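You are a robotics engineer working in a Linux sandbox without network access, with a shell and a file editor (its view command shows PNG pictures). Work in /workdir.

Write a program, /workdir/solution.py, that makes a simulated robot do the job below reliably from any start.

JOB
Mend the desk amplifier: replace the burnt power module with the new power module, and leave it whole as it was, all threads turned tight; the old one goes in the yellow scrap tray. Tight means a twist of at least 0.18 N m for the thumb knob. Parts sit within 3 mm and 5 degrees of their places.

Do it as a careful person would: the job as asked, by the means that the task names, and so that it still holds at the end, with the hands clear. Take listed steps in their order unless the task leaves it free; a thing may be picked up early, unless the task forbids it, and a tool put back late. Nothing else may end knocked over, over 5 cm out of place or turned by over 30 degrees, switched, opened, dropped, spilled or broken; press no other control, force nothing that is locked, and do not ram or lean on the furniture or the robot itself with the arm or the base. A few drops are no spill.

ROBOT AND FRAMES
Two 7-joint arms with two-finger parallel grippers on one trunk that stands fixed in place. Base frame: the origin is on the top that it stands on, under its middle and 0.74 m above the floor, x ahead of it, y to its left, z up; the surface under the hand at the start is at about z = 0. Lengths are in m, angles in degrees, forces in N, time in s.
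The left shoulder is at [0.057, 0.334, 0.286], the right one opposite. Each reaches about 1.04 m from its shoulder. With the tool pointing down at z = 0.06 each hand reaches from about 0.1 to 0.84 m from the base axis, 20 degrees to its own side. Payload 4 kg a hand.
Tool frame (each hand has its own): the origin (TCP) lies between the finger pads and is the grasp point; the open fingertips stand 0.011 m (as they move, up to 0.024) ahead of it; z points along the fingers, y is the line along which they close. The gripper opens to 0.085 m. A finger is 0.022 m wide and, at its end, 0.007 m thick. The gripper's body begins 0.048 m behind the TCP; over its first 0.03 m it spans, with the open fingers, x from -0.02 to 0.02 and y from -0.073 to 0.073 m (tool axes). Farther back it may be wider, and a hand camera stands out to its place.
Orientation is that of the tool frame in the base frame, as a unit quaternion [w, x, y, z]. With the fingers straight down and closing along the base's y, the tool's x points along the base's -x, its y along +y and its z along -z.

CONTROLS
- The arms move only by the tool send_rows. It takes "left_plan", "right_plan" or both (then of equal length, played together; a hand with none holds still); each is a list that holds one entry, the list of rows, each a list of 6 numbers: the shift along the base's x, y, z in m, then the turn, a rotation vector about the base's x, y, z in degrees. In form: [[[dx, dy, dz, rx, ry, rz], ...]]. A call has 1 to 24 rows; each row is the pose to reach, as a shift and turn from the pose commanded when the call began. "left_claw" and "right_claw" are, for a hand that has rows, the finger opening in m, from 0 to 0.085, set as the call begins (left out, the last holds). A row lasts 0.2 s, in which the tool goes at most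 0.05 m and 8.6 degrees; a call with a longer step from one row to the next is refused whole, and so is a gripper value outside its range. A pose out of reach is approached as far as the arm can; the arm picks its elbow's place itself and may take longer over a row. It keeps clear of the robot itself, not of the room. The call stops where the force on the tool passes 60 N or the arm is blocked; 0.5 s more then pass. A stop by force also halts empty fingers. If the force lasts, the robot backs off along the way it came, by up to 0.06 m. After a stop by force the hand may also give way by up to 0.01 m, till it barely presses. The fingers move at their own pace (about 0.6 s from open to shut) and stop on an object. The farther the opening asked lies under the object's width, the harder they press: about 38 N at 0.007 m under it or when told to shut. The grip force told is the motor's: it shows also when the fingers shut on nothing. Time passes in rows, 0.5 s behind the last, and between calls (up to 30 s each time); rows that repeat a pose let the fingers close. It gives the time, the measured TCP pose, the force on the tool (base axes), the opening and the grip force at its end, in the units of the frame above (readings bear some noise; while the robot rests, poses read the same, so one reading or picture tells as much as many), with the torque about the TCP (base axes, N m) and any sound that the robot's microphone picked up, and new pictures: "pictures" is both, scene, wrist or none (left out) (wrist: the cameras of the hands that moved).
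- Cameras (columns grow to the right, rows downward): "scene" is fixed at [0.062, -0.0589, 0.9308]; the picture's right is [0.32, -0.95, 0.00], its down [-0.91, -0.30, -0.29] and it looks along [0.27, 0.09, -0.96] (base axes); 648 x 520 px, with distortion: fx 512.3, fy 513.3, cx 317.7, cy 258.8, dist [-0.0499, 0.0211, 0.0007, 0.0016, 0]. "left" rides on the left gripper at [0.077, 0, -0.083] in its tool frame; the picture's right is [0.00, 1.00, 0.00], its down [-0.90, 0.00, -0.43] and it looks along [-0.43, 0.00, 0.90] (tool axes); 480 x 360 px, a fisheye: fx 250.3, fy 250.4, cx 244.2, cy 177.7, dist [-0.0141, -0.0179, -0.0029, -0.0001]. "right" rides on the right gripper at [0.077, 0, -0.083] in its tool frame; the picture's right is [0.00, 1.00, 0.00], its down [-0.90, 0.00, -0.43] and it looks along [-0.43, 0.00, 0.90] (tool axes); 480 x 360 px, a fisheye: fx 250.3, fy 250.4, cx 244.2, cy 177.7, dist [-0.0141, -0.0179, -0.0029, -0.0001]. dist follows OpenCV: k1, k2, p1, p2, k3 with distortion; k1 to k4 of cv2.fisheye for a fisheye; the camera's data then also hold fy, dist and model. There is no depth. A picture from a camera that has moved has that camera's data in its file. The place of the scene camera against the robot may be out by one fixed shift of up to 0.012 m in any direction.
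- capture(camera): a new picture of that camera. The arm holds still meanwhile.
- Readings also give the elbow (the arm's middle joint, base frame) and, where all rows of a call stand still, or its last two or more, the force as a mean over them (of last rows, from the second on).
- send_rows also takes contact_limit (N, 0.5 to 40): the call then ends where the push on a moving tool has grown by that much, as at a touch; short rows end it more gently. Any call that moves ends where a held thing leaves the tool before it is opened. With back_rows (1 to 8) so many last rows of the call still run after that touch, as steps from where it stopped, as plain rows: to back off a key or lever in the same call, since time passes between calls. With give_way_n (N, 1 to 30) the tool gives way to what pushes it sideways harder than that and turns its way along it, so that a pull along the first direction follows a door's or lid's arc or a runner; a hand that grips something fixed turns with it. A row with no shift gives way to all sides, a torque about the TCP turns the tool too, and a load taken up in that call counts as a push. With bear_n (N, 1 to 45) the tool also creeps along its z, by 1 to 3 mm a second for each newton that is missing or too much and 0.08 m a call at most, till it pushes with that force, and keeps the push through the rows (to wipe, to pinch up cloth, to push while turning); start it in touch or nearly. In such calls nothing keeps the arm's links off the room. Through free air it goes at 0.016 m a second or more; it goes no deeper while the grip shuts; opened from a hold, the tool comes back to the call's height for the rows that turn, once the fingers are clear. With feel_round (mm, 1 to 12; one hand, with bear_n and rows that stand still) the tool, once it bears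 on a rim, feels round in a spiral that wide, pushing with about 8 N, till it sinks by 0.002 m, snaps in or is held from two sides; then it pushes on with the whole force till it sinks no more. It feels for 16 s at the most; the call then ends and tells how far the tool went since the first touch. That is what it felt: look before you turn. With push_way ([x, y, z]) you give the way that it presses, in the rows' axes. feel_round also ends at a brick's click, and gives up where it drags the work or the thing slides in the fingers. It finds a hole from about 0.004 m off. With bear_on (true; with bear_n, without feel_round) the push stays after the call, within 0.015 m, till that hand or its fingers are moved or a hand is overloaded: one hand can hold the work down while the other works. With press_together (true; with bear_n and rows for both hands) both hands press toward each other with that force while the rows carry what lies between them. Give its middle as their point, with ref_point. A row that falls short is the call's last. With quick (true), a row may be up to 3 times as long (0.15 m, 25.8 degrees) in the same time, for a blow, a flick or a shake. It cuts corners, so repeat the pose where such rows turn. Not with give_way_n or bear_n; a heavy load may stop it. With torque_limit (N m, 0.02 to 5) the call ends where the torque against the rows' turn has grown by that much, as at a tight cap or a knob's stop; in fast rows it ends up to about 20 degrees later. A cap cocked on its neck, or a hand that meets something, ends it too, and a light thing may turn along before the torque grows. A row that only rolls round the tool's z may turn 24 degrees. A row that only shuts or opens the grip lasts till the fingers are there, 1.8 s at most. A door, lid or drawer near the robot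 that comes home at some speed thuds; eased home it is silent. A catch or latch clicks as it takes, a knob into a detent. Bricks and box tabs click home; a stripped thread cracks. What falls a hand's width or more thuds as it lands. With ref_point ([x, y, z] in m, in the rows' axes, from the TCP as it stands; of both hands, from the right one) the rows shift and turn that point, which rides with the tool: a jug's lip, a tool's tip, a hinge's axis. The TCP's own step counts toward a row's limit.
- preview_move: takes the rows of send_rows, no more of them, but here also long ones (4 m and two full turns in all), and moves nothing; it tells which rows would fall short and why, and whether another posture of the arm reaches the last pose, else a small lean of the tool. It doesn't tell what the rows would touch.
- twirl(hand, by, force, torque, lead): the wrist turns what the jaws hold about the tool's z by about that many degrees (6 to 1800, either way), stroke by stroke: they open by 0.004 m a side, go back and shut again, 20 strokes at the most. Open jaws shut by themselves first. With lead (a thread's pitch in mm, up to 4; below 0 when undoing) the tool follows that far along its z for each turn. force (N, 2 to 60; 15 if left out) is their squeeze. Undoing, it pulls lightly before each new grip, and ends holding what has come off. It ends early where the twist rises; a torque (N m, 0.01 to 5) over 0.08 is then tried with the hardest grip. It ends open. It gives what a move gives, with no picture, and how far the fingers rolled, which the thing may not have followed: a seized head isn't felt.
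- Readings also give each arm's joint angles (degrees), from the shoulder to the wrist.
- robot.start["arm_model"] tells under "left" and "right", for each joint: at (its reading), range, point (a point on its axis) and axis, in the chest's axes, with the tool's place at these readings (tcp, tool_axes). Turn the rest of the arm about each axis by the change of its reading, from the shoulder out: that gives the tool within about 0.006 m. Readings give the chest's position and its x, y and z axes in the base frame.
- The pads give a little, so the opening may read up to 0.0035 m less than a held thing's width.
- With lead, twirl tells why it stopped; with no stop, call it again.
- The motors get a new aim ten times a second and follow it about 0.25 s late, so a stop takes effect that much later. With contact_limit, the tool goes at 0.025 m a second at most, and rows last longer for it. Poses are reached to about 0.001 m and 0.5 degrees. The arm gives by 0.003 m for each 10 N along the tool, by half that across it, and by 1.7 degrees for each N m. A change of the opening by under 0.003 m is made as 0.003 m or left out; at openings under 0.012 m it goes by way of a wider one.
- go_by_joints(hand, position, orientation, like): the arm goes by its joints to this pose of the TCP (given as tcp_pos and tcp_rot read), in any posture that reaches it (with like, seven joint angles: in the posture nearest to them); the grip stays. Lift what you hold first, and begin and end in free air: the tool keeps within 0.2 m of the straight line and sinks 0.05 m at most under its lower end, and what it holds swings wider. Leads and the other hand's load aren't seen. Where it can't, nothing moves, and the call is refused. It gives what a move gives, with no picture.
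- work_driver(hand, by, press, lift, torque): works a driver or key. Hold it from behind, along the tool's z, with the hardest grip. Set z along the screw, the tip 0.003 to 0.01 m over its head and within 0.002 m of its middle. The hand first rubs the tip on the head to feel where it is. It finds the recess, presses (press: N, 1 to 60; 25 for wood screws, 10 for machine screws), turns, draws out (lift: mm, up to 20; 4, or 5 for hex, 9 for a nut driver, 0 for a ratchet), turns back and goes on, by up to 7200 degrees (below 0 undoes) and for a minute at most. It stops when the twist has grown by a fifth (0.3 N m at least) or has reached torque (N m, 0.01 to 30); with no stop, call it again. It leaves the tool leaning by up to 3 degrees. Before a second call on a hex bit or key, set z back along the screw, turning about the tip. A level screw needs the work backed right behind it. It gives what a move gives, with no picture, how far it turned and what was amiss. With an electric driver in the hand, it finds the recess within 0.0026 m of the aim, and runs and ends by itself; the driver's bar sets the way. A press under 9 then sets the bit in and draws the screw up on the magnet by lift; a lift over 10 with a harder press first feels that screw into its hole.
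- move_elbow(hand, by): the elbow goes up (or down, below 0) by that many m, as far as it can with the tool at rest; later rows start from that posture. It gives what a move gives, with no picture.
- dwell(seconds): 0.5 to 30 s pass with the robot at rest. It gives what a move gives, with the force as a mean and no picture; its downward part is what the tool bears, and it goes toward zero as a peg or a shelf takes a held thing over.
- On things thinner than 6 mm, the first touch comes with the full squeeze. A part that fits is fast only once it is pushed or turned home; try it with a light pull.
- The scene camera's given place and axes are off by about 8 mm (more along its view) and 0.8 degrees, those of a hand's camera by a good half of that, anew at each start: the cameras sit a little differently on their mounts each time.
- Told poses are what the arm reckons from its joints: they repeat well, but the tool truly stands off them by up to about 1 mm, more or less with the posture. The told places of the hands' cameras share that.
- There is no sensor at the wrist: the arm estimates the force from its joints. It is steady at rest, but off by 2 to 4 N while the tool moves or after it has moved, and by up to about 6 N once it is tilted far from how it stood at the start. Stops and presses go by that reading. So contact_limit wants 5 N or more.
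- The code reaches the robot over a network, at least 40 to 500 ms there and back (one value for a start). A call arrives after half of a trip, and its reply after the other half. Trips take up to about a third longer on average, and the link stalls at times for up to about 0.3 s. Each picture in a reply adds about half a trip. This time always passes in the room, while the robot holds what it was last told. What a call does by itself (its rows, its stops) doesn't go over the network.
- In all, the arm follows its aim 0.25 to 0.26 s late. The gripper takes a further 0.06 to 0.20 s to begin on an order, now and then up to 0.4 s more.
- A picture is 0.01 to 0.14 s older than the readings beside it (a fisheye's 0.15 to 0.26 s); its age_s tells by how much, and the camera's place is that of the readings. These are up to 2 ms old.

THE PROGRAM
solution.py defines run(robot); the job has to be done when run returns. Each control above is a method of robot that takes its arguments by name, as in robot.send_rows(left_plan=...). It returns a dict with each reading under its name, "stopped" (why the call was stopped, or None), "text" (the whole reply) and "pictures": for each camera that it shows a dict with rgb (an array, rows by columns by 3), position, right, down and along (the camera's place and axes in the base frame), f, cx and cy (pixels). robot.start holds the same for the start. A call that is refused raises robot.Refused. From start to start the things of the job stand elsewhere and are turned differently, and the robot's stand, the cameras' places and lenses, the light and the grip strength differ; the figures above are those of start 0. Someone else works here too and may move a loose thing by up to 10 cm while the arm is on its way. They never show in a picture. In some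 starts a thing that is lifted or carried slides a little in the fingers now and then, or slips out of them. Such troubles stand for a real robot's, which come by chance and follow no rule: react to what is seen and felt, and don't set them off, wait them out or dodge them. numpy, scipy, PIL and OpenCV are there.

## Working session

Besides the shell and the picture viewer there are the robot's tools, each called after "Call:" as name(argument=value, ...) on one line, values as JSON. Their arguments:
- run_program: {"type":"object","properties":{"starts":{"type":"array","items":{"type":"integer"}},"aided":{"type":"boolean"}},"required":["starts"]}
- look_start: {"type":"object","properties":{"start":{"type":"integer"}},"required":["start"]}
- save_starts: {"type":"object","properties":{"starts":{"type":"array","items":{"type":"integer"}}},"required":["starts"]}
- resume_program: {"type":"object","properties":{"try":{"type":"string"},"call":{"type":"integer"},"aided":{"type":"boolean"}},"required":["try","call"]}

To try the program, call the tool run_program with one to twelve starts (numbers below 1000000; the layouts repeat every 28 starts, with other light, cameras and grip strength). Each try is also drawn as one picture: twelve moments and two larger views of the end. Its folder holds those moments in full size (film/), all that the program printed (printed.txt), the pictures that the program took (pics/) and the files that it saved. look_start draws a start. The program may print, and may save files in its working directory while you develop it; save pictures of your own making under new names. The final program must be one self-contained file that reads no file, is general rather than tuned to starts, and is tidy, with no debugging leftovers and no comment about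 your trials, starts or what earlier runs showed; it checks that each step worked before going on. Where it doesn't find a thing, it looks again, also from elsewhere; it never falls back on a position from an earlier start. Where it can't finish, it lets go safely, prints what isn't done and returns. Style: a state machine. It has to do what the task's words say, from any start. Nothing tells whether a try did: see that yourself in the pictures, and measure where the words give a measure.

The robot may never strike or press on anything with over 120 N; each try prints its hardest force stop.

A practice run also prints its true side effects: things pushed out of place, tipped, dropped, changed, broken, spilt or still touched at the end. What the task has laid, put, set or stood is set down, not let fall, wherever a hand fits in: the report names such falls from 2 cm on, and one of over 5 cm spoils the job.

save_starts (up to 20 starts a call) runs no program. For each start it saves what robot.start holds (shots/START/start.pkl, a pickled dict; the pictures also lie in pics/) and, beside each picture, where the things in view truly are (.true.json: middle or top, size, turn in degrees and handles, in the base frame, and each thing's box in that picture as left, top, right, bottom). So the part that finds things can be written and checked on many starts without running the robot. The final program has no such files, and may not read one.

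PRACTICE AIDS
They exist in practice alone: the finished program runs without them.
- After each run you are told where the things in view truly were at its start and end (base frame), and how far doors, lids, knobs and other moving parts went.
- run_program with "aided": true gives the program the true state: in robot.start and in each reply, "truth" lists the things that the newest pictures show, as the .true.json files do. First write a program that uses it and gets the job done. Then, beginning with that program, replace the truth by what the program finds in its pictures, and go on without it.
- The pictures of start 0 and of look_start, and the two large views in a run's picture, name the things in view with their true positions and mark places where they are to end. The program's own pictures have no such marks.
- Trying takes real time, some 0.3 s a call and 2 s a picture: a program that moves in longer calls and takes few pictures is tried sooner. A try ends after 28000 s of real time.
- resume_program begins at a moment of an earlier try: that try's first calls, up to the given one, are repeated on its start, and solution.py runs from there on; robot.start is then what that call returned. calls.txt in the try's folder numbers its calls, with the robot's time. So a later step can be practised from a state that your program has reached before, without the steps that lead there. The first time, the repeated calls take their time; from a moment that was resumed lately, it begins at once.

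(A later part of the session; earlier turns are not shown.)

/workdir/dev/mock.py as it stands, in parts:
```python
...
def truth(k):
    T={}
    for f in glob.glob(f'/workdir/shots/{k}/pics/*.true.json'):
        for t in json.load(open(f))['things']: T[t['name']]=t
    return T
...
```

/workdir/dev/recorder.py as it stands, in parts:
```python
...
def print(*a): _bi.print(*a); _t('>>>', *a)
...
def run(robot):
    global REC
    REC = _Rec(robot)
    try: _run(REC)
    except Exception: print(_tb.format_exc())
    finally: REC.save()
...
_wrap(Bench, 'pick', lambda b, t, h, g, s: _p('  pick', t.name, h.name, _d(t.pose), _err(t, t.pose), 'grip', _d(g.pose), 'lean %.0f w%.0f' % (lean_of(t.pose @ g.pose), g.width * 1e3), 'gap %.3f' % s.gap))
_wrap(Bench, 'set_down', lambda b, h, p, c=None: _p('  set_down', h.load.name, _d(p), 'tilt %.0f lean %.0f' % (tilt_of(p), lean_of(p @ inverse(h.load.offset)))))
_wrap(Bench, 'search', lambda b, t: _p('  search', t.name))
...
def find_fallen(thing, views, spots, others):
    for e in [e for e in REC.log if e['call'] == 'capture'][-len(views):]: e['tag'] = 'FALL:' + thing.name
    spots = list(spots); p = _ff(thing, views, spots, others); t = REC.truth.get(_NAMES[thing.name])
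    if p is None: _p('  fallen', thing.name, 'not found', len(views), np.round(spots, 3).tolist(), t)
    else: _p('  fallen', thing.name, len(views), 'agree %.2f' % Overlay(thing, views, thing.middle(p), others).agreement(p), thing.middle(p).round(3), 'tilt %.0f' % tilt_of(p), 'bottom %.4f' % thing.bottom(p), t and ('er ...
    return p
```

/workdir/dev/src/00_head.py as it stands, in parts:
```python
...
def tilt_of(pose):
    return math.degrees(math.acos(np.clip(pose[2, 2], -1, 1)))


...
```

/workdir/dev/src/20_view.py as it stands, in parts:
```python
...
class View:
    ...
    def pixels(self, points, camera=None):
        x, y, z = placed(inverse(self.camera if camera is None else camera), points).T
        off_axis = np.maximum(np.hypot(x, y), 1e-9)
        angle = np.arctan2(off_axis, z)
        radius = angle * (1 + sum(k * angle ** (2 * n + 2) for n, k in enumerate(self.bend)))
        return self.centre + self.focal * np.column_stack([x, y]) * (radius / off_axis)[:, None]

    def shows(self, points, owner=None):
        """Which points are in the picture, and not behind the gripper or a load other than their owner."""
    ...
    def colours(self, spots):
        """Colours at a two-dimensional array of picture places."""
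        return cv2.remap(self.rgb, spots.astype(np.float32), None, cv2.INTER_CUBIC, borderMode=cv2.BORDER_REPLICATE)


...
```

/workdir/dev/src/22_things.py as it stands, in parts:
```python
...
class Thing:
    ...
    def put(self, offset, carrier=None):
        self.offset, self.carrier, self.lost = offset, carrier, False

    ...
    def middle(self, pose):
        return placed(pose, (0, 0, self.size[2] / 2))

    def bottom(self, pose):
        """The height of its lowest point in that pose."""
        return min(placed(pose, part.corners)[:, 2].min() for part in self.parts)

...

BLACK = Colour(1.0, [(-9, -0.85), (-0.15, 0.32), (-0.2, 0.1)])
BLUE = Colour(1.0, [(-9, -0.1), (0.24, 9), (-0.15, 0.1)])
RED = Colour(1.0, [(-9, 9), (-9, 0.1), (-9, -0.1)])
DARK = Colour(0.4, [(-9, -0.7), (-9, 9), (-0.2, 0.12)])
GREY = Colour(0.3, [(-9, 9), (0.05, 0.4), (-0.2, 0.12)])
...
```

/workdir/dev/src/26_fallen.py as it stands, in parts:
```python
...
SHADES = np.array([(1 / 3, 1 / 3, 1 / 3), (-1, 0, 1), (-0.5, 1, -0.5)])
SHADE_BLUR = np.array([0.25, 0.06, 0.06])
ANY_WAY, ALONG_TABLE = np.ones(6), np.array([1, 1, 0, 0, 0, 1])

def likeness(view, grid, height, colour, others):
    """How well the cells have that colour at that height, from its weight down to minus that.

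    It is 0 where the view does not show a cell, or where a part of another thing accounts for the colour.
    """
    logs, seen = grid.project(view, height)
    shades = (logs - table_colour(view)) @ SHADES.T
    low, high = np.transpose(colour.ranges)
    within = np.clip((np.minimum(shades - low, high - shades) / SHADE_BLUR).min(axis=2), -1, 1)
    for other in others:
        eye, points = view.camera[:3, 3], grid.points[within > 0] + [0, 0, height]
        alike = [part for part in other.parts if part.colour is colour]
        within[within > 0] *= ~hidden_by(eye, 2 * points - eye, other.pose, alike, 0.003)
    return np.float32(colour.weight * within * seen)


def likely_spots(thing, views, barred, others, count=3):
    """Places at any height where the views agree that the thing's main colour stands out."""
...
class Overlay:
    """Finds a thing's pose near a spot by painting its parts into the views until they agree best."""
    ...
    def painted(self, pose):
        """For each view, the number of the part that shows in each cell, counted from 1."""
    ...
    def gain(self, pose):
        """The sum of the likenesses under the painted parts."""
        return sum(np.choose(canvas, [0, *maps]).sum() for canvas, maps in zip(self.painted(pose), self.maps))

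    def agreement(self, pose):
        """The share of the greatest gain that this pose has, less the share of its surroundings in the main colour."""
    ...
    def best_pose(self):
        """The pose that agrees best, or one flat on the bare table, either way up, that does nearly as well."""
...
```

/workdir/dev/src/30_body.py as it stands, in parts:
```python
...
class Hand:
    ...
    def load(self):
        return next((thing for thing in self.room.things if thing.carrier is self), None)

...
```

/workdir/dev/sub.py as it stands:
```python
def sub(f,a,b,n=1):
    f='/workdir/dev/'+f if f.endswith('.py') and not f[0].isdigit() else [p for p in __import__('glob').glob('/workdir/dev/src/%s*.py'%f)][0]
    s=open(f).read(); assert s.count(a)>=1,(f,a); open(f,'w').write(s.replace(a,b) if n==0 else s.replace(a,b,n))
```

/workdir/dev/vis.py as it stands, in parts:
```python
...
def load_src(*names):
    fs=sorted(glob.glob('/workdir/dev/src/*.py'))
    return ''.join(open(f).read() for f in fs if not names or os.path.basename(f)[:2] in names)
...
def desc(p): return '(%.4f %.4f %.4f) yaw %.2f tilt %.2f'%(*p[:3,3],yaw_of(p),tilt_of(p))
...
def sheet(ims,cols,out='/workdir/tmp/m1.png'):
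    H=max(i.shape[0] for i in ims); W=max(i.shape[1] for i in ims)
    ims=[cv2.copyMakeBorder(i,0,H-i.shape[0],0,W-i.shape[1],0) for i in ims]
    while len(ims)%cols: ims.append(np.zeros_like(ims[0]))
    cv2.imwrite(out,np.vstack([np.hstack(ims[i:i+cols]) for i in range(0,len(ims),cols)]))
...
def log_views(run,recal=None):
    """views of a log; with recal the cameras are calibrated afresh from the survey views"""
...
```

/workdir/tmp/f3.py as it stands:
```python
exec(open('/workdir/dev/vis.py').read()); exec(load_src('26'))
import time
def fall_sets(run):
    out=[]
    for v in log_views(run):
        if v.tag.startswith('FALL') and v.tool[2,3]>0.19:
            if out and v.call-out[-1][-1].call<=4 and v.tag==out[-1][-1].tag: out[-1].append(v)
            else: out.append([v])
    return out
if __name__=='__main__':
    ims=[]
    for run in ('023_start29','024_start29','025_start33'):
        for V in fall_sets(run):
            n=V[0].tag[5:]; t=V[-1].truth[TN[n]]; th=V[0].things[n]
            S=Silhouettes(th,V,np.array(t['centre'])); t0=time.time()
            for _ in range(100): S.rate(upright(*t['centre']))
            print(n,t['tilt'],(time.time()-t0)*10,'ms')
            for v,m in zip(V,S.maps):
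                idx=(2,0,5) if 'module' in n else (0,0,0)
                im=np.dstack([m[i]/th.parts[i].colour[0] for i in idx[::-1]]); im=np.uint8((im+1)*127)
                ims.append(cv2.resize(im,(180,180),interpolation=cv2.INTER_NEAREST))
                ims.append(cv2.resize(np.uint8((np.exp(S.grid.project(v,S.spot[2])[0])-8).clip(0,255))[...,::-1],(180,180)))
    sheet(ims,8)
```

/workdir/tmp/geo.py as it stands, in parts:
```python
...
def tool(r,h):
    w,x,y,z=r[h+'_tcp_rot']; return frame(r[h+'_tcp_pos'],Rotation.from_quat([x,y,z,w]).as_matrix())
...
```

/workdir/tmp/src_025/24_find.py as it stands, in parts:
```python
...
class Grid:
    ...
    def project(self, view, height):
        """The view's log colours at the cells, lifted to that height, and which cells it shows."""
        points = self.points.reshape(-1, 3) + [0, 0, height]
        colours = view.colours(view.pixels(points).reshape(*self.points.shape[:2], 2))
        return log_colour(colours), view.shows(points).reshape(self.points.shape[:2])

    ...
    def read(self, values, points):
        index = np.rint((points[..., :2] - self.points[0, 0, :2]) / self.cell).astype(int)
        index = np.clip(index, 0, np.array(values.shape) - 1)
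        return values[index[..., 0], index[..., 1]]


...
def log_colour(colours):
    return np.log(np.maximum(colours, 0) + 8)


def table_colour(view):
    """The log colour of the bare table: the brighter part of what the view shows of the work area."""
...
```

```bash
cd /workdir && cut -c1-200 runs/026_start29/trace.txt
```

```text
[0 391s]   search thumb knob
[8 409s]   fallen thumb knob 4 agree 0.46 [0.142 0.161 0.007] tilt 180 bottom 0.0000 ('err', array([0. , 0.5, 0. ]), 'tilt', 180)
[16 440s]   fallen thumb knob 4 agree 0.88 [0.142 0.162 0.007] tilt 180 bottom 0.0000 ('err', array([-0.2,  0.8, -0. ]), 'tilt', 180)
[16 440s]   pick thumb knob right (0.1418 0.1618 0.0140) y-158.0 t0.0 err(-0.1 -0.8 14.0) -0 tilt 180 grip (0.0082 0.0000 -0.0111) y-0.0 t45.0 lean 45 w27 gap 0.010
[24 471s]   load thumb knob s0.22 slid [-0.  -0.  -4.2] [ 0.   0.5 -0. ] err(-2.4 -0.2 17.2) -0 tilt 180
   [26 480s go_by_joints] thud stopped (right hand): the held thing left the tool; the commanded pose is now the measured one
>>>   .. the thumb knob slipped out of the fingers
[27 481s]   search thumb knob
[40 510s]   fallen thumb knob not found 4 [[0.2, -0.114, 0.022], [0.386, -0.084, 0.046], [0.401, -0.066, 0.034]] {'name': 'thumb knob', 'centre': [0.034, -0.132, 0.007], 'size': [0.028, 0.028, 0.014],
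[51 548s]   fallen thumb knob not found 4 [[0.035, -0.132, 0.01], [0.05, -0.003, 0.022], [0.395, -0.054, 0.046]] {'name': 'thumb knob', 'centre': [0.034, -0.132, 0.007], 'size': [0.028, 0.028, 0.014],
[62 586s]   fallen thumb knob 4 agree 0.40 [ 0.391 -0.054  0.056] tilt 102 bottom 0.0414 ('err', array([356.9,  77.5,  49.4]), 'tilt', 180)
[70 615s]   fallen thumb knob not found 4 [[0.391, -0.054, 0.056]] {'name': 'thumb knob', 'centre': [0.034, -0.132, 0.007], 'size': [0.028, 0.028, 0.014], 'yaw': -75.0, 'tilt': 180, 'foot_top_z': [0.0
[81 645s]   fallen thumb knob not found 4 [[0.053, 0.0, 0.01], [0.02, -0.024, 0.01], [0.395, -0.084, 0.034]] {'name': 'thumb knob', 'centre': [0.034, -0.132, 0.007], 'size': [0.028, 0.028, 0.014], 'ya
>>>   .. the thumb knob is nowhere to be seen
[81 645s]   search thumb knob
[94 687s]   fallen thumb knob not found 4 [[0.2, -0.114, 0.022], [0.377, -0.087, 0.058], [0.398, -0.075, 0.034]] {'name': 'thumb knob', 'centre': [0.034, -0.132, 0.007], 'size': [0.028, 0.028, 0.014],
[105 724s]   fallen thumb knob not found 4 [[0.038, -0.132, 0.01], [0.05, 0.0, 0.01], [0.395, -0.057, 0.046]] {'name': 'thumb knob', 'centre': [0.034, -0.132, 0.007], 'size': [0.028, 0.028, 0.014], 'y
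[116 762s]   fallen thumb knob 4 agree 0.34 [ 0.389 -0.067  0.053] tilt 103 bottom 0.0381 ('err', array([355.3,  64.6,  46.2]), 'tilt', 180)
[125 792s]   fallen thumb knob not found 4 [[0.389, -0.067, 0.053]] {'name': 'thumb knob', 'centre': [0.034, -0.132, 0.007], 'size': [0.028, 0.028, 0.014], 'yaw': -75.0, 'tilt': 180, 'foot_top_z': [0.
[136 821s]   fallen thumb knob not found 4 [[0.053, 0.003, 0.01], [0.02, -0.024, 0.01], [0.395, -0.084, 0.034]] {'name': 'thumb knob', 'centre': [0.034, -0.132, 0.007], 'size': [0.028, 0.028, 0.014], 
>>>   .. the thumb knob is nowhere to be seen
[136 821s]   search thumb knob
[148 861s]   fallen thumb knob not found 4 [[0.2, -0.114, 0.022], [0.386, -0.084, 0.046], [0.401, -0.066, 0.034]] {'name': 'thumb knob', 'centre': [0.034, -0.132, 0.007], 'size': [0.028, 0.028, 0.014]
[159 900s]   fallen thumb knob not found 4 [[0.038, -0.132, 0.01], [0.386, -0.117, 0.034], [0.05, 0.0, 0.022]] {'name': 'thumb knob', 'centre': [0.034, -0.132, 0.007], 'size': [0.028, 0.028, 0.014], '
[170 940s]   fallen thumb knob 4 agree 0.33 [ 0.387 -0.074  0.054] tilt 103 bottom 0.0392 ('err', array([353.4,  57.9,  47.3]), 'tilt', 180)
[179 969s]   fallen thumb knob not found 4 [[0.387, -0.074, 0.054]] {'name': 'thumb knob', 'centre': [0.034, -0.132, 0.007], 'size': [0.028, 0.028, 0.014], 'yaw': -75.0, 'tilt': 180, 'foot_top_z': [0.
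[190 999s]   fallen thumb knob not found 4 [[0.053, 0.003, 0.01], [0.023, -0.021, 0.01], [0.395, -0.084, 0.034]] {'name': 'thumb knob', 'centre': [0.034, -0.132, 0.007], 'size': [0.028, 0.028, 0.014],
>>>   .. the thumb knob is nowhere to be seen
[190 999s]   search thumb knob
[203 1040s]   fallen thumb knob not found 4 [[0.2, -0.114, 0.022], [0.386, -0.084, 0.046], [0.401, -0.066, 0.034]] {'name': 'thumb knob', 'centre': [0.034, -0.132, 0.007], 'size': [0.028, 0.028, 0.014
[214 1078s]   fallen thumb knob not found 4 [[0.038, -0.132, 0.01], [0.05, -0.003, 0.01], [0.395, -0.054, 0.046]] {'name': 'thumb knob', 'centre': [0.034, -0.132, 0.007], 'size': [0.028, 0.028, 0.014]
[225 1116s]   fallen thumb knob not found 4 [[0.242, -0.099, 0.01], [0.263, -0.087, 0.022], [0.002, -0.03, 0.07]] {'name': 'thumb knob', 'centre': [0.034, -0.132, 0.007], 'size': [0.028, 0.028, 0.014]
[236 1153s]   fallen thumb knob not found 4 [[0.053, 0.0, 0.01], [0.032, -0.015, 0.022], [0.395, -0.084, 0.034]] {'name': 'thumb knob', 'centre': [0.034, -0.132, 0.007], 'size': [0.028, 0.028, 0.014],
>>>   .. the thumb knob is nowhere to be seen
[236 1153s]   search thumb knob
[248 1199s]   fallen thumb knob not found 4 [[0.2, -0.114, 0.022], [0.386, -0.084, 0.046], [0.401, -0.066, 0.034]] {'name': 'thumb knob', 'centre': [0.034, -0.132, 0.007], 'size': [0.028, 0.028, 0.014
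[259 1242s]   fallen thumb knob not found 4 [[0.038, -0.132, 0.01], [0.05, -0.003, 0.01], [0.389, -0.051, 0.058]] {'name': 'thumb knob', 'centre': [0.034, -0.132, 0.007], 'size': [0.028, 0.028, 0.014]
[270 1286s]   fallen thumb knob not found 4 [[0.245, -0.096, 0.01], [0.266, -0.087, 0.022], [0.386, -0.087, 0.046]] {'name': 'thumb knob', 'centre': [0.034, -0.132, 0.007], 'size': [0.028, 0.028, 0.01
[281 1328s]   fallen thumb knob not found 4 [[0.053, 0.003, 0.01], [0.02, -0.024, 0.01], [0.395, -0.081, 0.034]] {'name': 'thumb knob', 'centre': [0.034, -0.132, 0.007], 'size': [0.028, 0.028, 0.014],
>>>   .. the thumb knob is nowhere to be seen
[281 1328s]   search thumb knob
[293 1374s]   fallen thumb knob not found 4 [[0.2, -0.114, 0.022], [0.386, -0.084, 0.046], [0.401, -0.066, 0.034]] {'name': 'thumb knob', 'centre': [0.034, -0.132, 0.007], 'size': [0.028, 0.028, 0.014
[304 1417s]   fallen thumb knob not found 4 [[0.038, -0.132, 0.01], [0.05, -0.003, 0.01], [0.386, -0.117, 0.034]] {'name': 'thumb knob', 'centre': [0.034, -0.132, 0.007], 'size': [0.028, 0.028, 0.014]
[315 1461s]   fallen thumb knob 4 agree 0.35 [ 0.389 -0.067  0.054] tilt 102 bottom 0.0384 ('err', array([355.4,  65.1,  46.5]), 'tilt', 180)
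[324 1496s]   fallen thumb knob not found 4 [[0.389, -0.067, 0.054]] {'name': 'thumb knob', 'centre': [0.034, -0.132, 0.007], 'size': [0.028, 0.028, 0.014], 'yaw': -75.0, 'tilt': 180, 'foot_top_z': [0
[335 1528s]   fallen thumb knob not found 4 [[0.059, 0.006, 0.022], [0.029, -0.018, 0.022], [0.395, -0.084, 0.034]] {'name': 'thumb knob', 'centre': [0.034, -0.132, 0.007], 'size': [0.028, 0.028, 0.01
>>>   .. the thumb knob is nowhere to be seen
calls 336 clock 1528.2 real 1250
```

```bash
cd /workdir && cat > tmp/v4.py <<'E'
exec(open('/workdir/tmp/f4.py').read().split("if __name__")[0])
L=pickle.load(open('runs/026_start29/log.pkl','rb'))
for i in range(17,28):
    r=L[i]['rep']; t={x['name']:x for x in r.get('truth') or []}.get('thumb knob')
    print(i,L[i]['call'],r.get('right_tcp_pos'),r.get('right_gripper_width'),r.get('right_gripper_force'),r.get('right_force'),t and (t['centre'],t['tilt']),r.get('clock'))
V=log_views('026_start29'); ims=[]
for c in (24,):
    v=[v for v in V if v.call==c][0]; ims.append(bgr(v))
W=[v for v in V if v.call<=51][-4:]
for v in W: ims.append(bgr(v))
sheet(ims,3)
th=W[0].things['thumb knob']; others=[o for o in W[0].things.values() if o is not th]
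S=Overlay(th,W,np.array([0.035,-0.132,0.01]),others); p=S.best_pose(); print(desc(p),S.agreement(p),[ (m[0]!=0).mean() for m in S.maps])
E
python3 tmp/v4.py
```

```text
Traceback (most recent call last):
  File "/workdir/tmp/v4.py", line 1, in <module>
    exec(open('/workdir/tmp/f4.py').read().split("if __name__")[0])
    ~~~~^^^^^^^^^^^^^^^^^^^^^^^^^^^^^^^^^^^^^^^^^^^^^^^^^^^^^^^^^^^
  File "<string>", line 1
    exec(open('/workdir/tmp/f3.py').read().split("
                                                 ^
SyntaxError: unterminated string literal (detected at line 1)
```

View /workdir/tmp/m1.png

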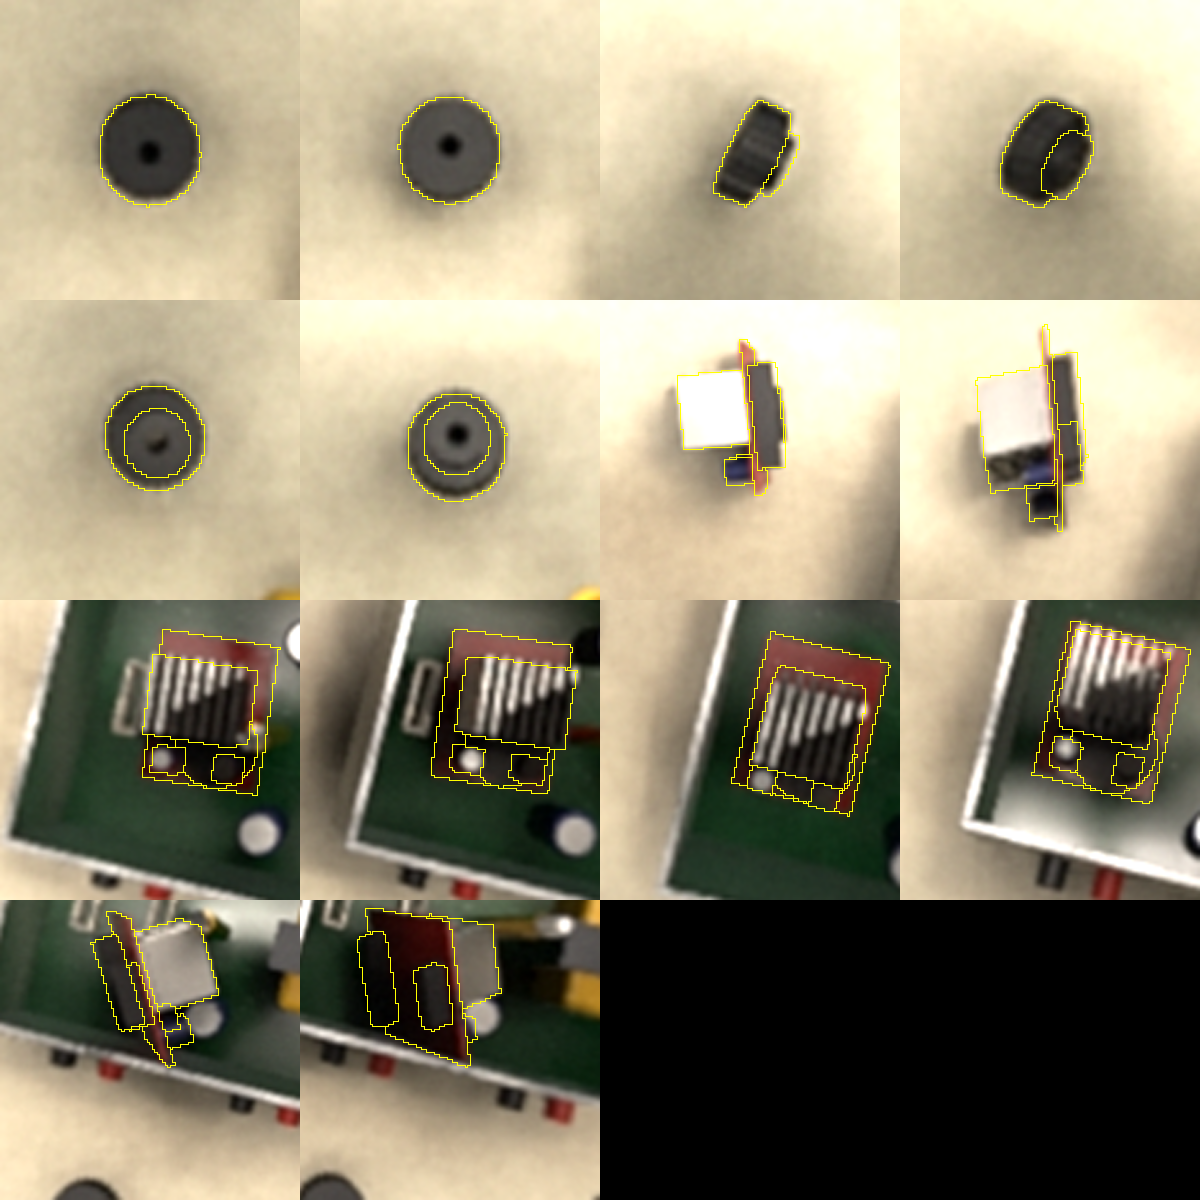

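```bash
cd /workdir && cat > dev/fall.py <<'E'
exec(open('/workdir/dev/vis.py').read()); exec(load_src('26'))
import time
def fall_sets(run):
    out=[]
    for v in log_views(run):
        if v.tag.startswith('FALL') and (v.tool[2,3]>0.19 or int(run[:3])>25):
            if out and len(out[-1])<4 and np.linalg.norm(v.tool[:3,3]-out[-1][-1].tool[:3,3])<0.005: out[-1].append(v)
            else: out.append([v])
    return out
def overlay(S,V,pose,n=240):
    out=[]
    for v,c in zip(V,S.painted(pose)):
        im=cv2.resize(np.uint8((1.4*(np.exp(S.grid.project(v,S.spot[2])[0])-8)).clip(0,255))[...,::-1],(n,n),interpolation=cv2.INTER_CUBIC)
        c=cv2.resize(c,(n,n),interpolation=cv2.INTER_NEAREST)
        im[cv2.morphologyEx(c,cv2.MORPH_GRADIENT,np.ones((2,2)))>0]=(0,255,255); out.append(im)
    return out
E
sed -i '1s/.*/exec(open("\/workdir\/dev\/fall.py").read())/' tmp/v4.py tmp/f4.py; python3 tmp/v4.py
```

```text
17 send_rows [0.1421, 0.1613, 0.1467] 0.0408 0.0 [-0.6, 0.6, 2.1] ([0.142, 0.161, 0.007], 180) 450.8
18 go_by_joints [0.1498, 0.1651, 0.12] 0.0408 0.1 [-1.6, 1.1, 2.2] ([0.142, 0.161, 0.007], 180) 458.2
19 send_rows [0.149, 0.1647, 0.1147] 0.0408 0.0 [-1.4, 0.5, 2.9] ([0.142, 0.161, 0.007], 180) 459.1
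20 send_rows [0.1499, 0.1643, 0.0243] 0.0408 0.0 [-3.2, 1.0, 2.6] ([0.142, 0.161, 0.007], 180) 464.5
21 send_rows [0.1495, 0.1649, 0.0252] 0.0273 41.7 [-3.2, 1.0, 2.1] ([0.142, 0.162, 0.007], 180) 465.7
22 send_rows [0.1492, 0.165, 0.0451] 0.0273 42.2 [-3.1, 1.2, 2.0] ([0.142, 0.162, 0.027], 180) 468.5
23 send_rows [0.1491, 0.1651, 0.1204] 0.0273 41.9 [-1.5, 0.2, 2.0] ([0.142, 0.162, 0.102], 180) 470.8
24 capture None None None None ([0.142, 0.162, 0.102], 180) None
25 go_by_joints [0.2752, 0.0794, 0.2163] 0.0273 41.8 [-2.6, 0.1, 0.3] ([0.28, 0.073, 0.198], 135) 476.2
26 go_by_joints [0.1686, -0.191, 0.1184] 0.0147 0.0 [-0.4, 1.2, 1.1] ([0.034, -0.132, 0.007], 180) 480.4
27 send_rows [0.1688, -0.1914, 0.1299] 0.0147 0.0 [-0.9, 0.0, 0.5] ([0.034, -0.132, 0.007], 180) 481.4
(0.0453 -0.1229 0.0132) yaw 44.73 tilt 83.18 0.2576915329473017 [np.float64(1.0), np.float64(0.9837555761299553), np.float64(1.0), np.float64(0.958168504334652)]
```

View /workdir/tmp/m1.png

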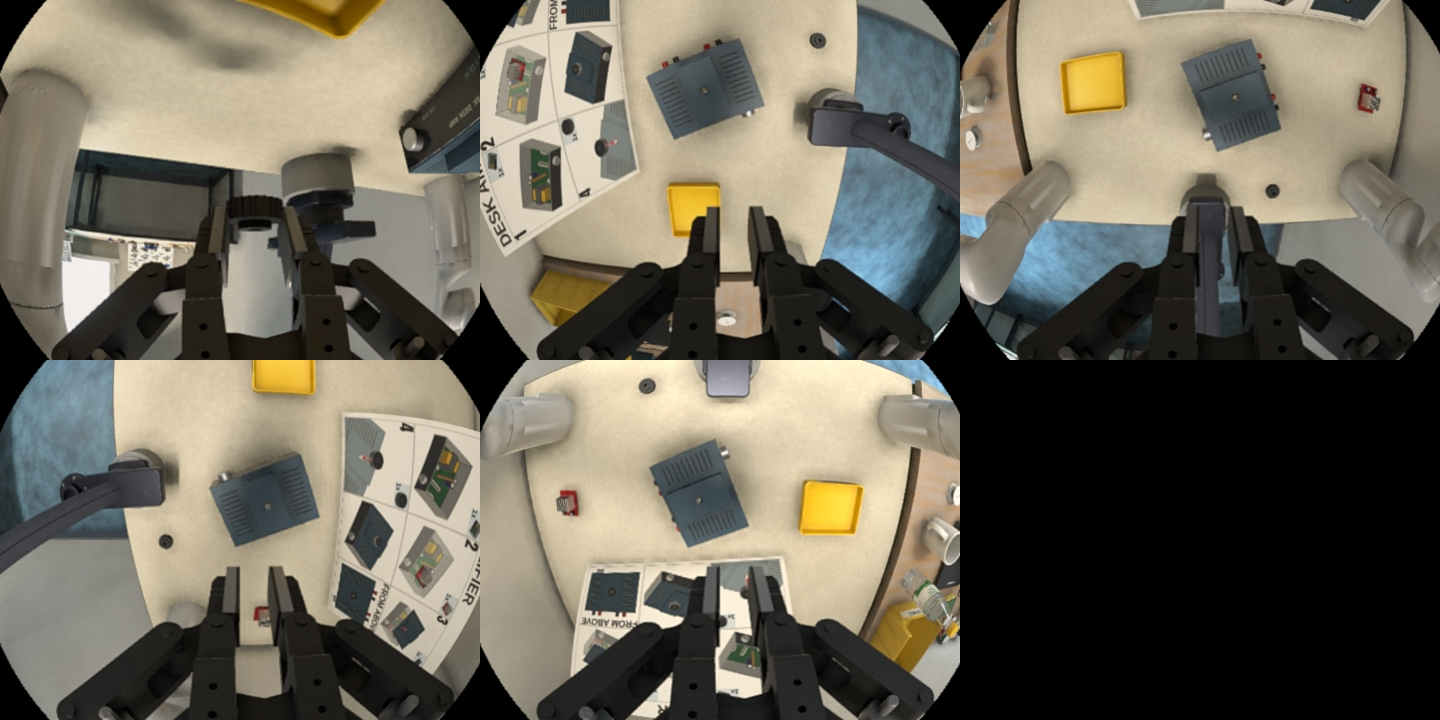

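```bash
cd /workdir && cat > tmp/v5.py <<'E'
exec(open("/workdir/dev/fall.py").read())
for run in ('026_start29','023_start29'):
  for W in fall_sets(run)[:5]:
    t=W[-1].truth['thumb knob']; out=[]
    for v in W:
        P=np.array(t['centre'])+[(r*np.cos(a),r*np.sin(a),0.004) for r in (0.006,0.009) for a in np.arange(8)*0.785]
        Q=np.array(t['centre'])*[1,1,0]+[(0.024*np.cos(a),0.024*np.sin(a),0) for a in np.arange(16)*0.39]
        if v.shows(P).all():
            s=(log_colour(v.colours(v.pixels(P)[None])[0])-table_colour(v))@SHADES.T; q=(log_colour(v.colours(v.pixels(Q)[None])[0])-table_colour(v))@SHADES.T
            out.append('%s|%s'%(np.median(s,0)[:2].round(2),np.percentile(q[:,0],[20,80]).round(2)))
    print(W[-1].call,*out)
E
python3 tmp/v5.py
```

```text
8 [-1.07  0.15]|[-0.19 -0.03] [-0.97  0.16]|[-0.2  -0.02] [-0.88  0.21]|[-0.43  0.02] [-1.09  0.15]|[-0.28 -0.15]
16 [-1.53  0.23]|[-0.5  -0.36] [-1.57  0.28]|[-0.54 -0.45] [-1.3   0.19]|[-0.48 -0.33] [-1.35  0.2 ]|[-0.64 -0.51]
40 [-0.47  0.12]|[0.13 0.14] [-0.61  0.12]|[0.09 0.14] [-0.81  0.13]|[0.06 0.08] [-0.74  0.12]|[0.06 0.09]
51 [-0.88  0.14]|[-0.01  0.01] [-1.1   0.15]|[-0.03  0.01] [-1.06  0.14]|[-0.02  0.04] [-0.82  0.14]|[0.03 0.07]
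62 [-0.9  0.1]|[0.01 0.03] [-0.99  0.1 ]|[0.01 0.06] [-0.79  0.1 ]|[0.02 0.06]
25 [-1.35  0.17]|[-0.35 -0.29] [-1.37  0.24]|[-0.37 -0.33] [-1.08  0.17]|[-0.35 -0.25] [-1.12  0.15]|[-0.32 -0.29]
50 [-1.41  0.07]|[-0.43 -0.18] [-1.54  0.1 ]|[-0.45 -0.08] [-1.74  0.12]|[-0.56 -0.19] [-1.33  0.09]|[-0.5  -0.25]
```

```bash
cd /workdir && python3 - <<'E'
exec(open('/workdir/dev/sub.py').read())
sub('26','''    shades = (logs - table_colour(view)) @ SHADES.T
''','''    shades = (logs - table_colour(view)) @ SHADES.T
    light = cv2.morphologyEx(shades[..., 0], cv2.MORPH_CLOSE, np.ones([1 + 2 * int(0.018 / grid.cell)] * 2))
    shades[..., 0] -= np.maximum(light, DEEPEST_SHADOW)
''')
sub('26','''SHADE_BLUR = np.array([0.25, 0.06, 0.06])
''','''SHADE_BLUR = np.array([0.2, 0.06, 0.06])
DEEPEST_SHADOW = -0.75
''')
sub('22','[(-9, -0.85), (-0.15, 0.32)','[(-9, -0.42), (-0.15, 0.32)')
sub('22','[(-9, -0.1), (0.24, 9)','[(-9, 9), (0.24, 9)')
sub('22','[(-9, -0.7), (-9, 9)','[(-9, -0.42), (-9, 9)')
E
cat > tmp/f4.py <<'E'
exec(open("/workdir/dev/fall.py").read())
ims=[]
for arg in sys.argv[1:]:
    run,*sel=arg.split(':'); known={}; sel=[int(c) for c in sel[0].split(',')] if sel else None
    for V in fall_sets(run):
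        if sel and V[-1].call not in sel: continue
        n=V[0].tag[5:]; t=V[-1].truth[TN[n]]; T=V[0].things; th=T[n]
        if int(run[:3])<26:
            for k,p in known.items(): T[k].put(p)
        others=[o for o in T.values() if o is not th]
        ground=[s for e in pickle.load(open('/workdir/runs/022_start%s/log.pkl'%run.split('start')[1],'rb')) for s in e.get('states',[])][-1][2]
        t0=time.time(); res=[]
        print(run,V[-1].call,n,len(V),'views; tilt',t['tilt'],t['centre'])
        for spot in likely_spots(th,V,ground<-0.03,others):
            p=Overlay(th,V,spot,others).best_pose(); S=Overlay(th,V,th.middle(p),others); r=S.agreement(p); res.append((r,p,S))
            print('   spot',spot,'agree %.2f gain %.0f'%(r,S.gain(p)),'mid err',((th.middle(p)-t['centre'])*1e3).round(1),'tilt %.0f'%tilt_of(p),'bottom %.4f'%th.bottom(p))
        if res: r,p,S=max(res,key=lambda e:e[0]); ims+=overlay(S,V,p)[::2]; known[n]=p
sheet(ims,6)
E
(python3 tmp/f4.py 026_start29:8,16,40,51,62 > tmp/o1.txt 2>&1 & python3 tmp/f4.py 023_start29 024_start29 025_start33 > tmp/o2.txt 2>&1; wait); cat tmp/o1.txt tmp/o2.txt
```

```text
026_start29 8 thumb knob 4 views; tilt 180 [0.142, 0.161, 0.007]
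   spot [0.143 0.159 0.01 ] agree 0.87 gain 4106 mid err [-0.1  0.6  0. ] tilt 180 bottom 0.0000
   spot [0.044 0.018 0.058] agree 0.13 gain 1759 mid err [ -85.1 -138.1   67.1] tilt 129 bottom 0.0589
   spot [0.386 0.045 0.082] agree 0.35 gain 2175 mid err [ 254.8 -119.2   62.3] tilt 101 bottom 0.0543
026_start29 16 thumb knob 4 views; tilt 180 [0.142, 0.161, 0.007]
   spot [0.143 0.162 0.01 ] agree 0.90 gain 4382 mid err [-0.2  0.6 -0. ] tilt 180 bottom 0.0000
   spot [0.176 0.012 0.046] agree 0.21 gain 3699 mid err [  36.  -147.4   33.6] tilt 2 bottom 0.0333
   spot [ 0.143 -0.024  0.022] agree 0.37 gain 2337 mid err [   0.3 -177.8   21.9] tilt 128 bottom 0.0137
026_start29 40 thumb knob 4 views; tilt 180 [0.034, -0.132, 0.007]
   spot [ 0.035 -0.132  0.01 ] agree 0.76 gain 3831 mid err [ 0.2 -1.1  0. ] tilt 180 bottom 0.0000
   spot [ 0.23  -0.321  0.022] agree 0.03 gain 898 mid err [ 193.9 -183.    25.3] tilt 77 bottom 0.0183
   spot [ 0.2   -0.114  0.022] agree 0.10 gain 716 mid err [161.9  17.7  10.3] tilt 94 bottom 0.0030
026_start29 51 thumb knob 4 views; tilt 180 [0.034, -0.132, 0.007]
   spot [ 0.035 -0.132  0.01 ] agree 0.87 gain 4307 mid err [ 1.1 -0.8  0. ] tilt 180 bottom 0.0000
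   spot [ 0.053 -0.117  0.046] agree 0.87 gain 4316 mid err [ 1.2 -0.7  0. ] tilt 180 bottom 0.0000
   spot [ 0.383 -0.117  0.034] agree 0.09 gain 831 mid err [352.8  21.6  27. ] tilt 111 bottom 0.0185
026_start29 62 thumb knob 4 views; tilt 180 [0.034, -0.132, 0.007]
   spot [ 0.035 -0.132  0.01 ] agree 0.58 gain 2929 mid err [ 0.3 -1.   0. ] tilt 180 bottom 0.0000
   spot [ 0.011 -0.03   0.07 ] agree 0.17 gain 2413 mid err [-13.3 101.8  66.6] tilt 86 bottom 0.0596
   spot [ 0.38  -0.12   0.034] agree 0.20 gain 1095 mid err [351.3  16.5  25.6] tilt 109 bottom 0.0172
023_start29 25 thumb knob 4 views; tilt 0 [0.182, 0.089, 0.007]
   spot [0.182 0.09  0.01 ] agree 0.90 gain 4421 mid err [-0.4  0.3  0. ] tilt 0 bottom 0.0000
   spot [0.386 0.042 0.082] agree 0.36 gain 2247 mid err [215.2 -47.5  61.9] tilt 95 bottom 0.0545
   spot [0.047 0.018 0.058] agree -0.25 gain -254 mid err [-133.1  -84.9    0. ] tilt 0 bottom 0.0000
023_start29 50 thumb knob 4 views; tilt 90 [0.255, -0.193, 0.014]
   spot [ 0.254 -0.195  0.01 ] agree 0.85 gain 2776 mid err [ 0.6 -0.4 -0.3] tilt 88 bottom -0.0002
   spot [ 0.383 -0.12   0.034] agree 0.13 gain 1076 mid err [131.3  82.3  22. ] tilt 99 bottom 0.0211
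   spot [ 0.269 -0.087  0.022] agree -0.15 gain -345 mid err [ 13.9 110.3  -0.2] tilt 67 bottom 0.0002
024_start29 47 thumb knob 4 views; tilt 180 [0.155, 0.106, 0.007]
   spot [0.155 0.105 0.01 ] agree 0.93 gain 4313 mid err [-0.1  0.4  0. ] tilt 180 bottom 0.0000
   spot [0.044 0.018 0.058] agree 0.06 gain 1362 mid err [-91.6 -78.5  78.9] tilt 67 bottom 0.0723
   spot [0.065 0.027 0.082] agree 0.08 gain 1481 mid err [-91.4 -79.9  76.5] tilt 67 bottom 0.0699
025_start33 27 new module 4 views; tilt 103 [0.142, -0.125, 0.019]
   spot [ 0.155 -0.12   0.034] agree 0.59 gain 2241 mid err [1.1 0.1 0.5] tilt 101 bottom 0.0000
   spot [ 0.245 -0.024  0.034] agree -0.04 gain -5 mid err [85.1 75.7 14.5] tilt 89 bottom 0.0000
   spot [0.263 0.042 0.034] agree -0.48 gain -3855 mid err [115.9 217.3  44.9] tilt 100 bottom 0.0346
025_start33 54 burnt module 4 views; tilt 0 [0.182, -0.006, 0.025]
   spot [ 0.161 -0.009  0.022] agree 0.45 gain 2748 mid err [ 0.8 -1.6 -2.4] tilt 3 bottom 0.0042
   spot [ 0.197 -0.027  0.022] agree 0.45 gain 2763 mid err [ 0.9 -1.8 -2. ] tilt 4 bottom 0.0042
   spot [0.17  0.024 0.022] agree -0.10 gain 466 mid err [ 1.6 -7.5  3.2] tilt 76 bottom 0.0032
025_start33 81 burnt module 4 views; tilt 0 [0.182, -0.02, 0.026]
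   spot [ 0.164 -0.012  0.022] agree 0.50 gain 2964 mid err [-0.1 -1.  -1. ] tilt 3 bottom 0.0065
   spot [ 0.194 -0.042  0.01 ] agree 0.50 gain 2992 mid err [ 0.1 -1.  -2.8] tilt 2 bottom 0.0052
   spot [0.266 0.048 0.022] agree -0.50 gain -2157 mid err [103.8 143.6  14.7] tilt 67 bottom 0.0059
025_start33 108 burnt module 4 views; tilt 110 [0.209, -0.003, 0.03]
   spot [ 0.203 -0.012  0.022] agree 0.64 gain 3703 mid err [ 1.7 -1.3 -0.4] tilt 111 bottom 0.0070
   spot [ 0.236 -0.003  0.046] agree 0.66 gain 3701 mid err [ 1.6 -0.8 -1.6] tilt 110 bottom 0.0058
   spot [0.263 0.048 0.022] agree -0.11 gain 48 mid err [13.2 -2.4  3.8] tilt 92 bottom 0.0000
```

```bash
cd /workdir && ls dev dev/src tmp runs | head -150 && wc -l dev/src/* && cat dev/build.sh
```

```text
dev:
build.sh
cam0.py
contacts.sh
e1.py
e2.py
fall.py
kin0.py
lib0.py
mock.py
mont.py
recorder.py
slides.py
src
sub.py
t1.py
t2.py
t_plan.py
vis.py

dev/src:
00_head.py
10_arm.py
20_view.py
22_things.py
24_find.py
26_fallen.py
30_body.py
40_bench.py
50_job.py

runs:
003_start21
004_start0
005_start0
006_start0
007_start0
008_start0
009_start0
010_start0
011_start0
012_start0
013_start0
014_start0
015_start0
016_start0
017_start0
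018_start13
018_start2
018_start21
018_start25
018_start4
018_start7
019_start21
019_start25
019_start26
020_start1
020_start10
020_start11
020_start12
020_start14
020_start16
020_start21
020_start3
020_start5
020_start6
020_start8
020_start9
021_start5
022_start11
022_start16
022_start21
022_start28
022_start29
022_start30
022_start31
022_start32
022_start33
022_start34
022_start35
022_start9
023_start29
024_start29
025_start33
026_start29

tmp:
a.py
bench1.py
bench2.py
c1.py
c2.py
c3.py
c4.py
c5.py
cases.pkl
d1.py
d2.py
d3.py
d4.py
drop.py
f1.py
f2.py
f3.py
f4.py
g1.py
g2.py
g3.py
geo.py
h1.py
k1.py
k2.py
k3.py
k4.py
leaf.png
m.png
m0.png
m1.png
m12.png
m18.png
m2.png
m24.png
m6.png
o1.py
o1.txt
o2.py
o2.txt
o3.py
o4.py
o5.py
o6.py
o7.py
r1.py
s1.py
sets.pkl
src_020
src_025
v1.py
v2.py
v3.py
v4.py
v5.py
w.png
x1.py
  139 dev/src/00_head.py
  166 dev/src/10_arm.py
  219 dev/src/20_view.py
  202 dev/src/22_things.py
  145 dev/src/24_find.py
  121 dev/src/26_fallen.py
  292 dev/src/30_body.py
  350 dev/src/40_bench.py
  228 dev/src/50_job.py
 1862 total
#!/bin/bash
cd /workdir
if [ "$1" = final ]; then cat dev/src/*.py > solution.py; else cat dev/src/*.py dev/recorder.py $@ > solution.py; fi
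python3 -c "import ast,sys; ast.parse(open('/workdir/solution.py').read())" && wc -l solution.py
```

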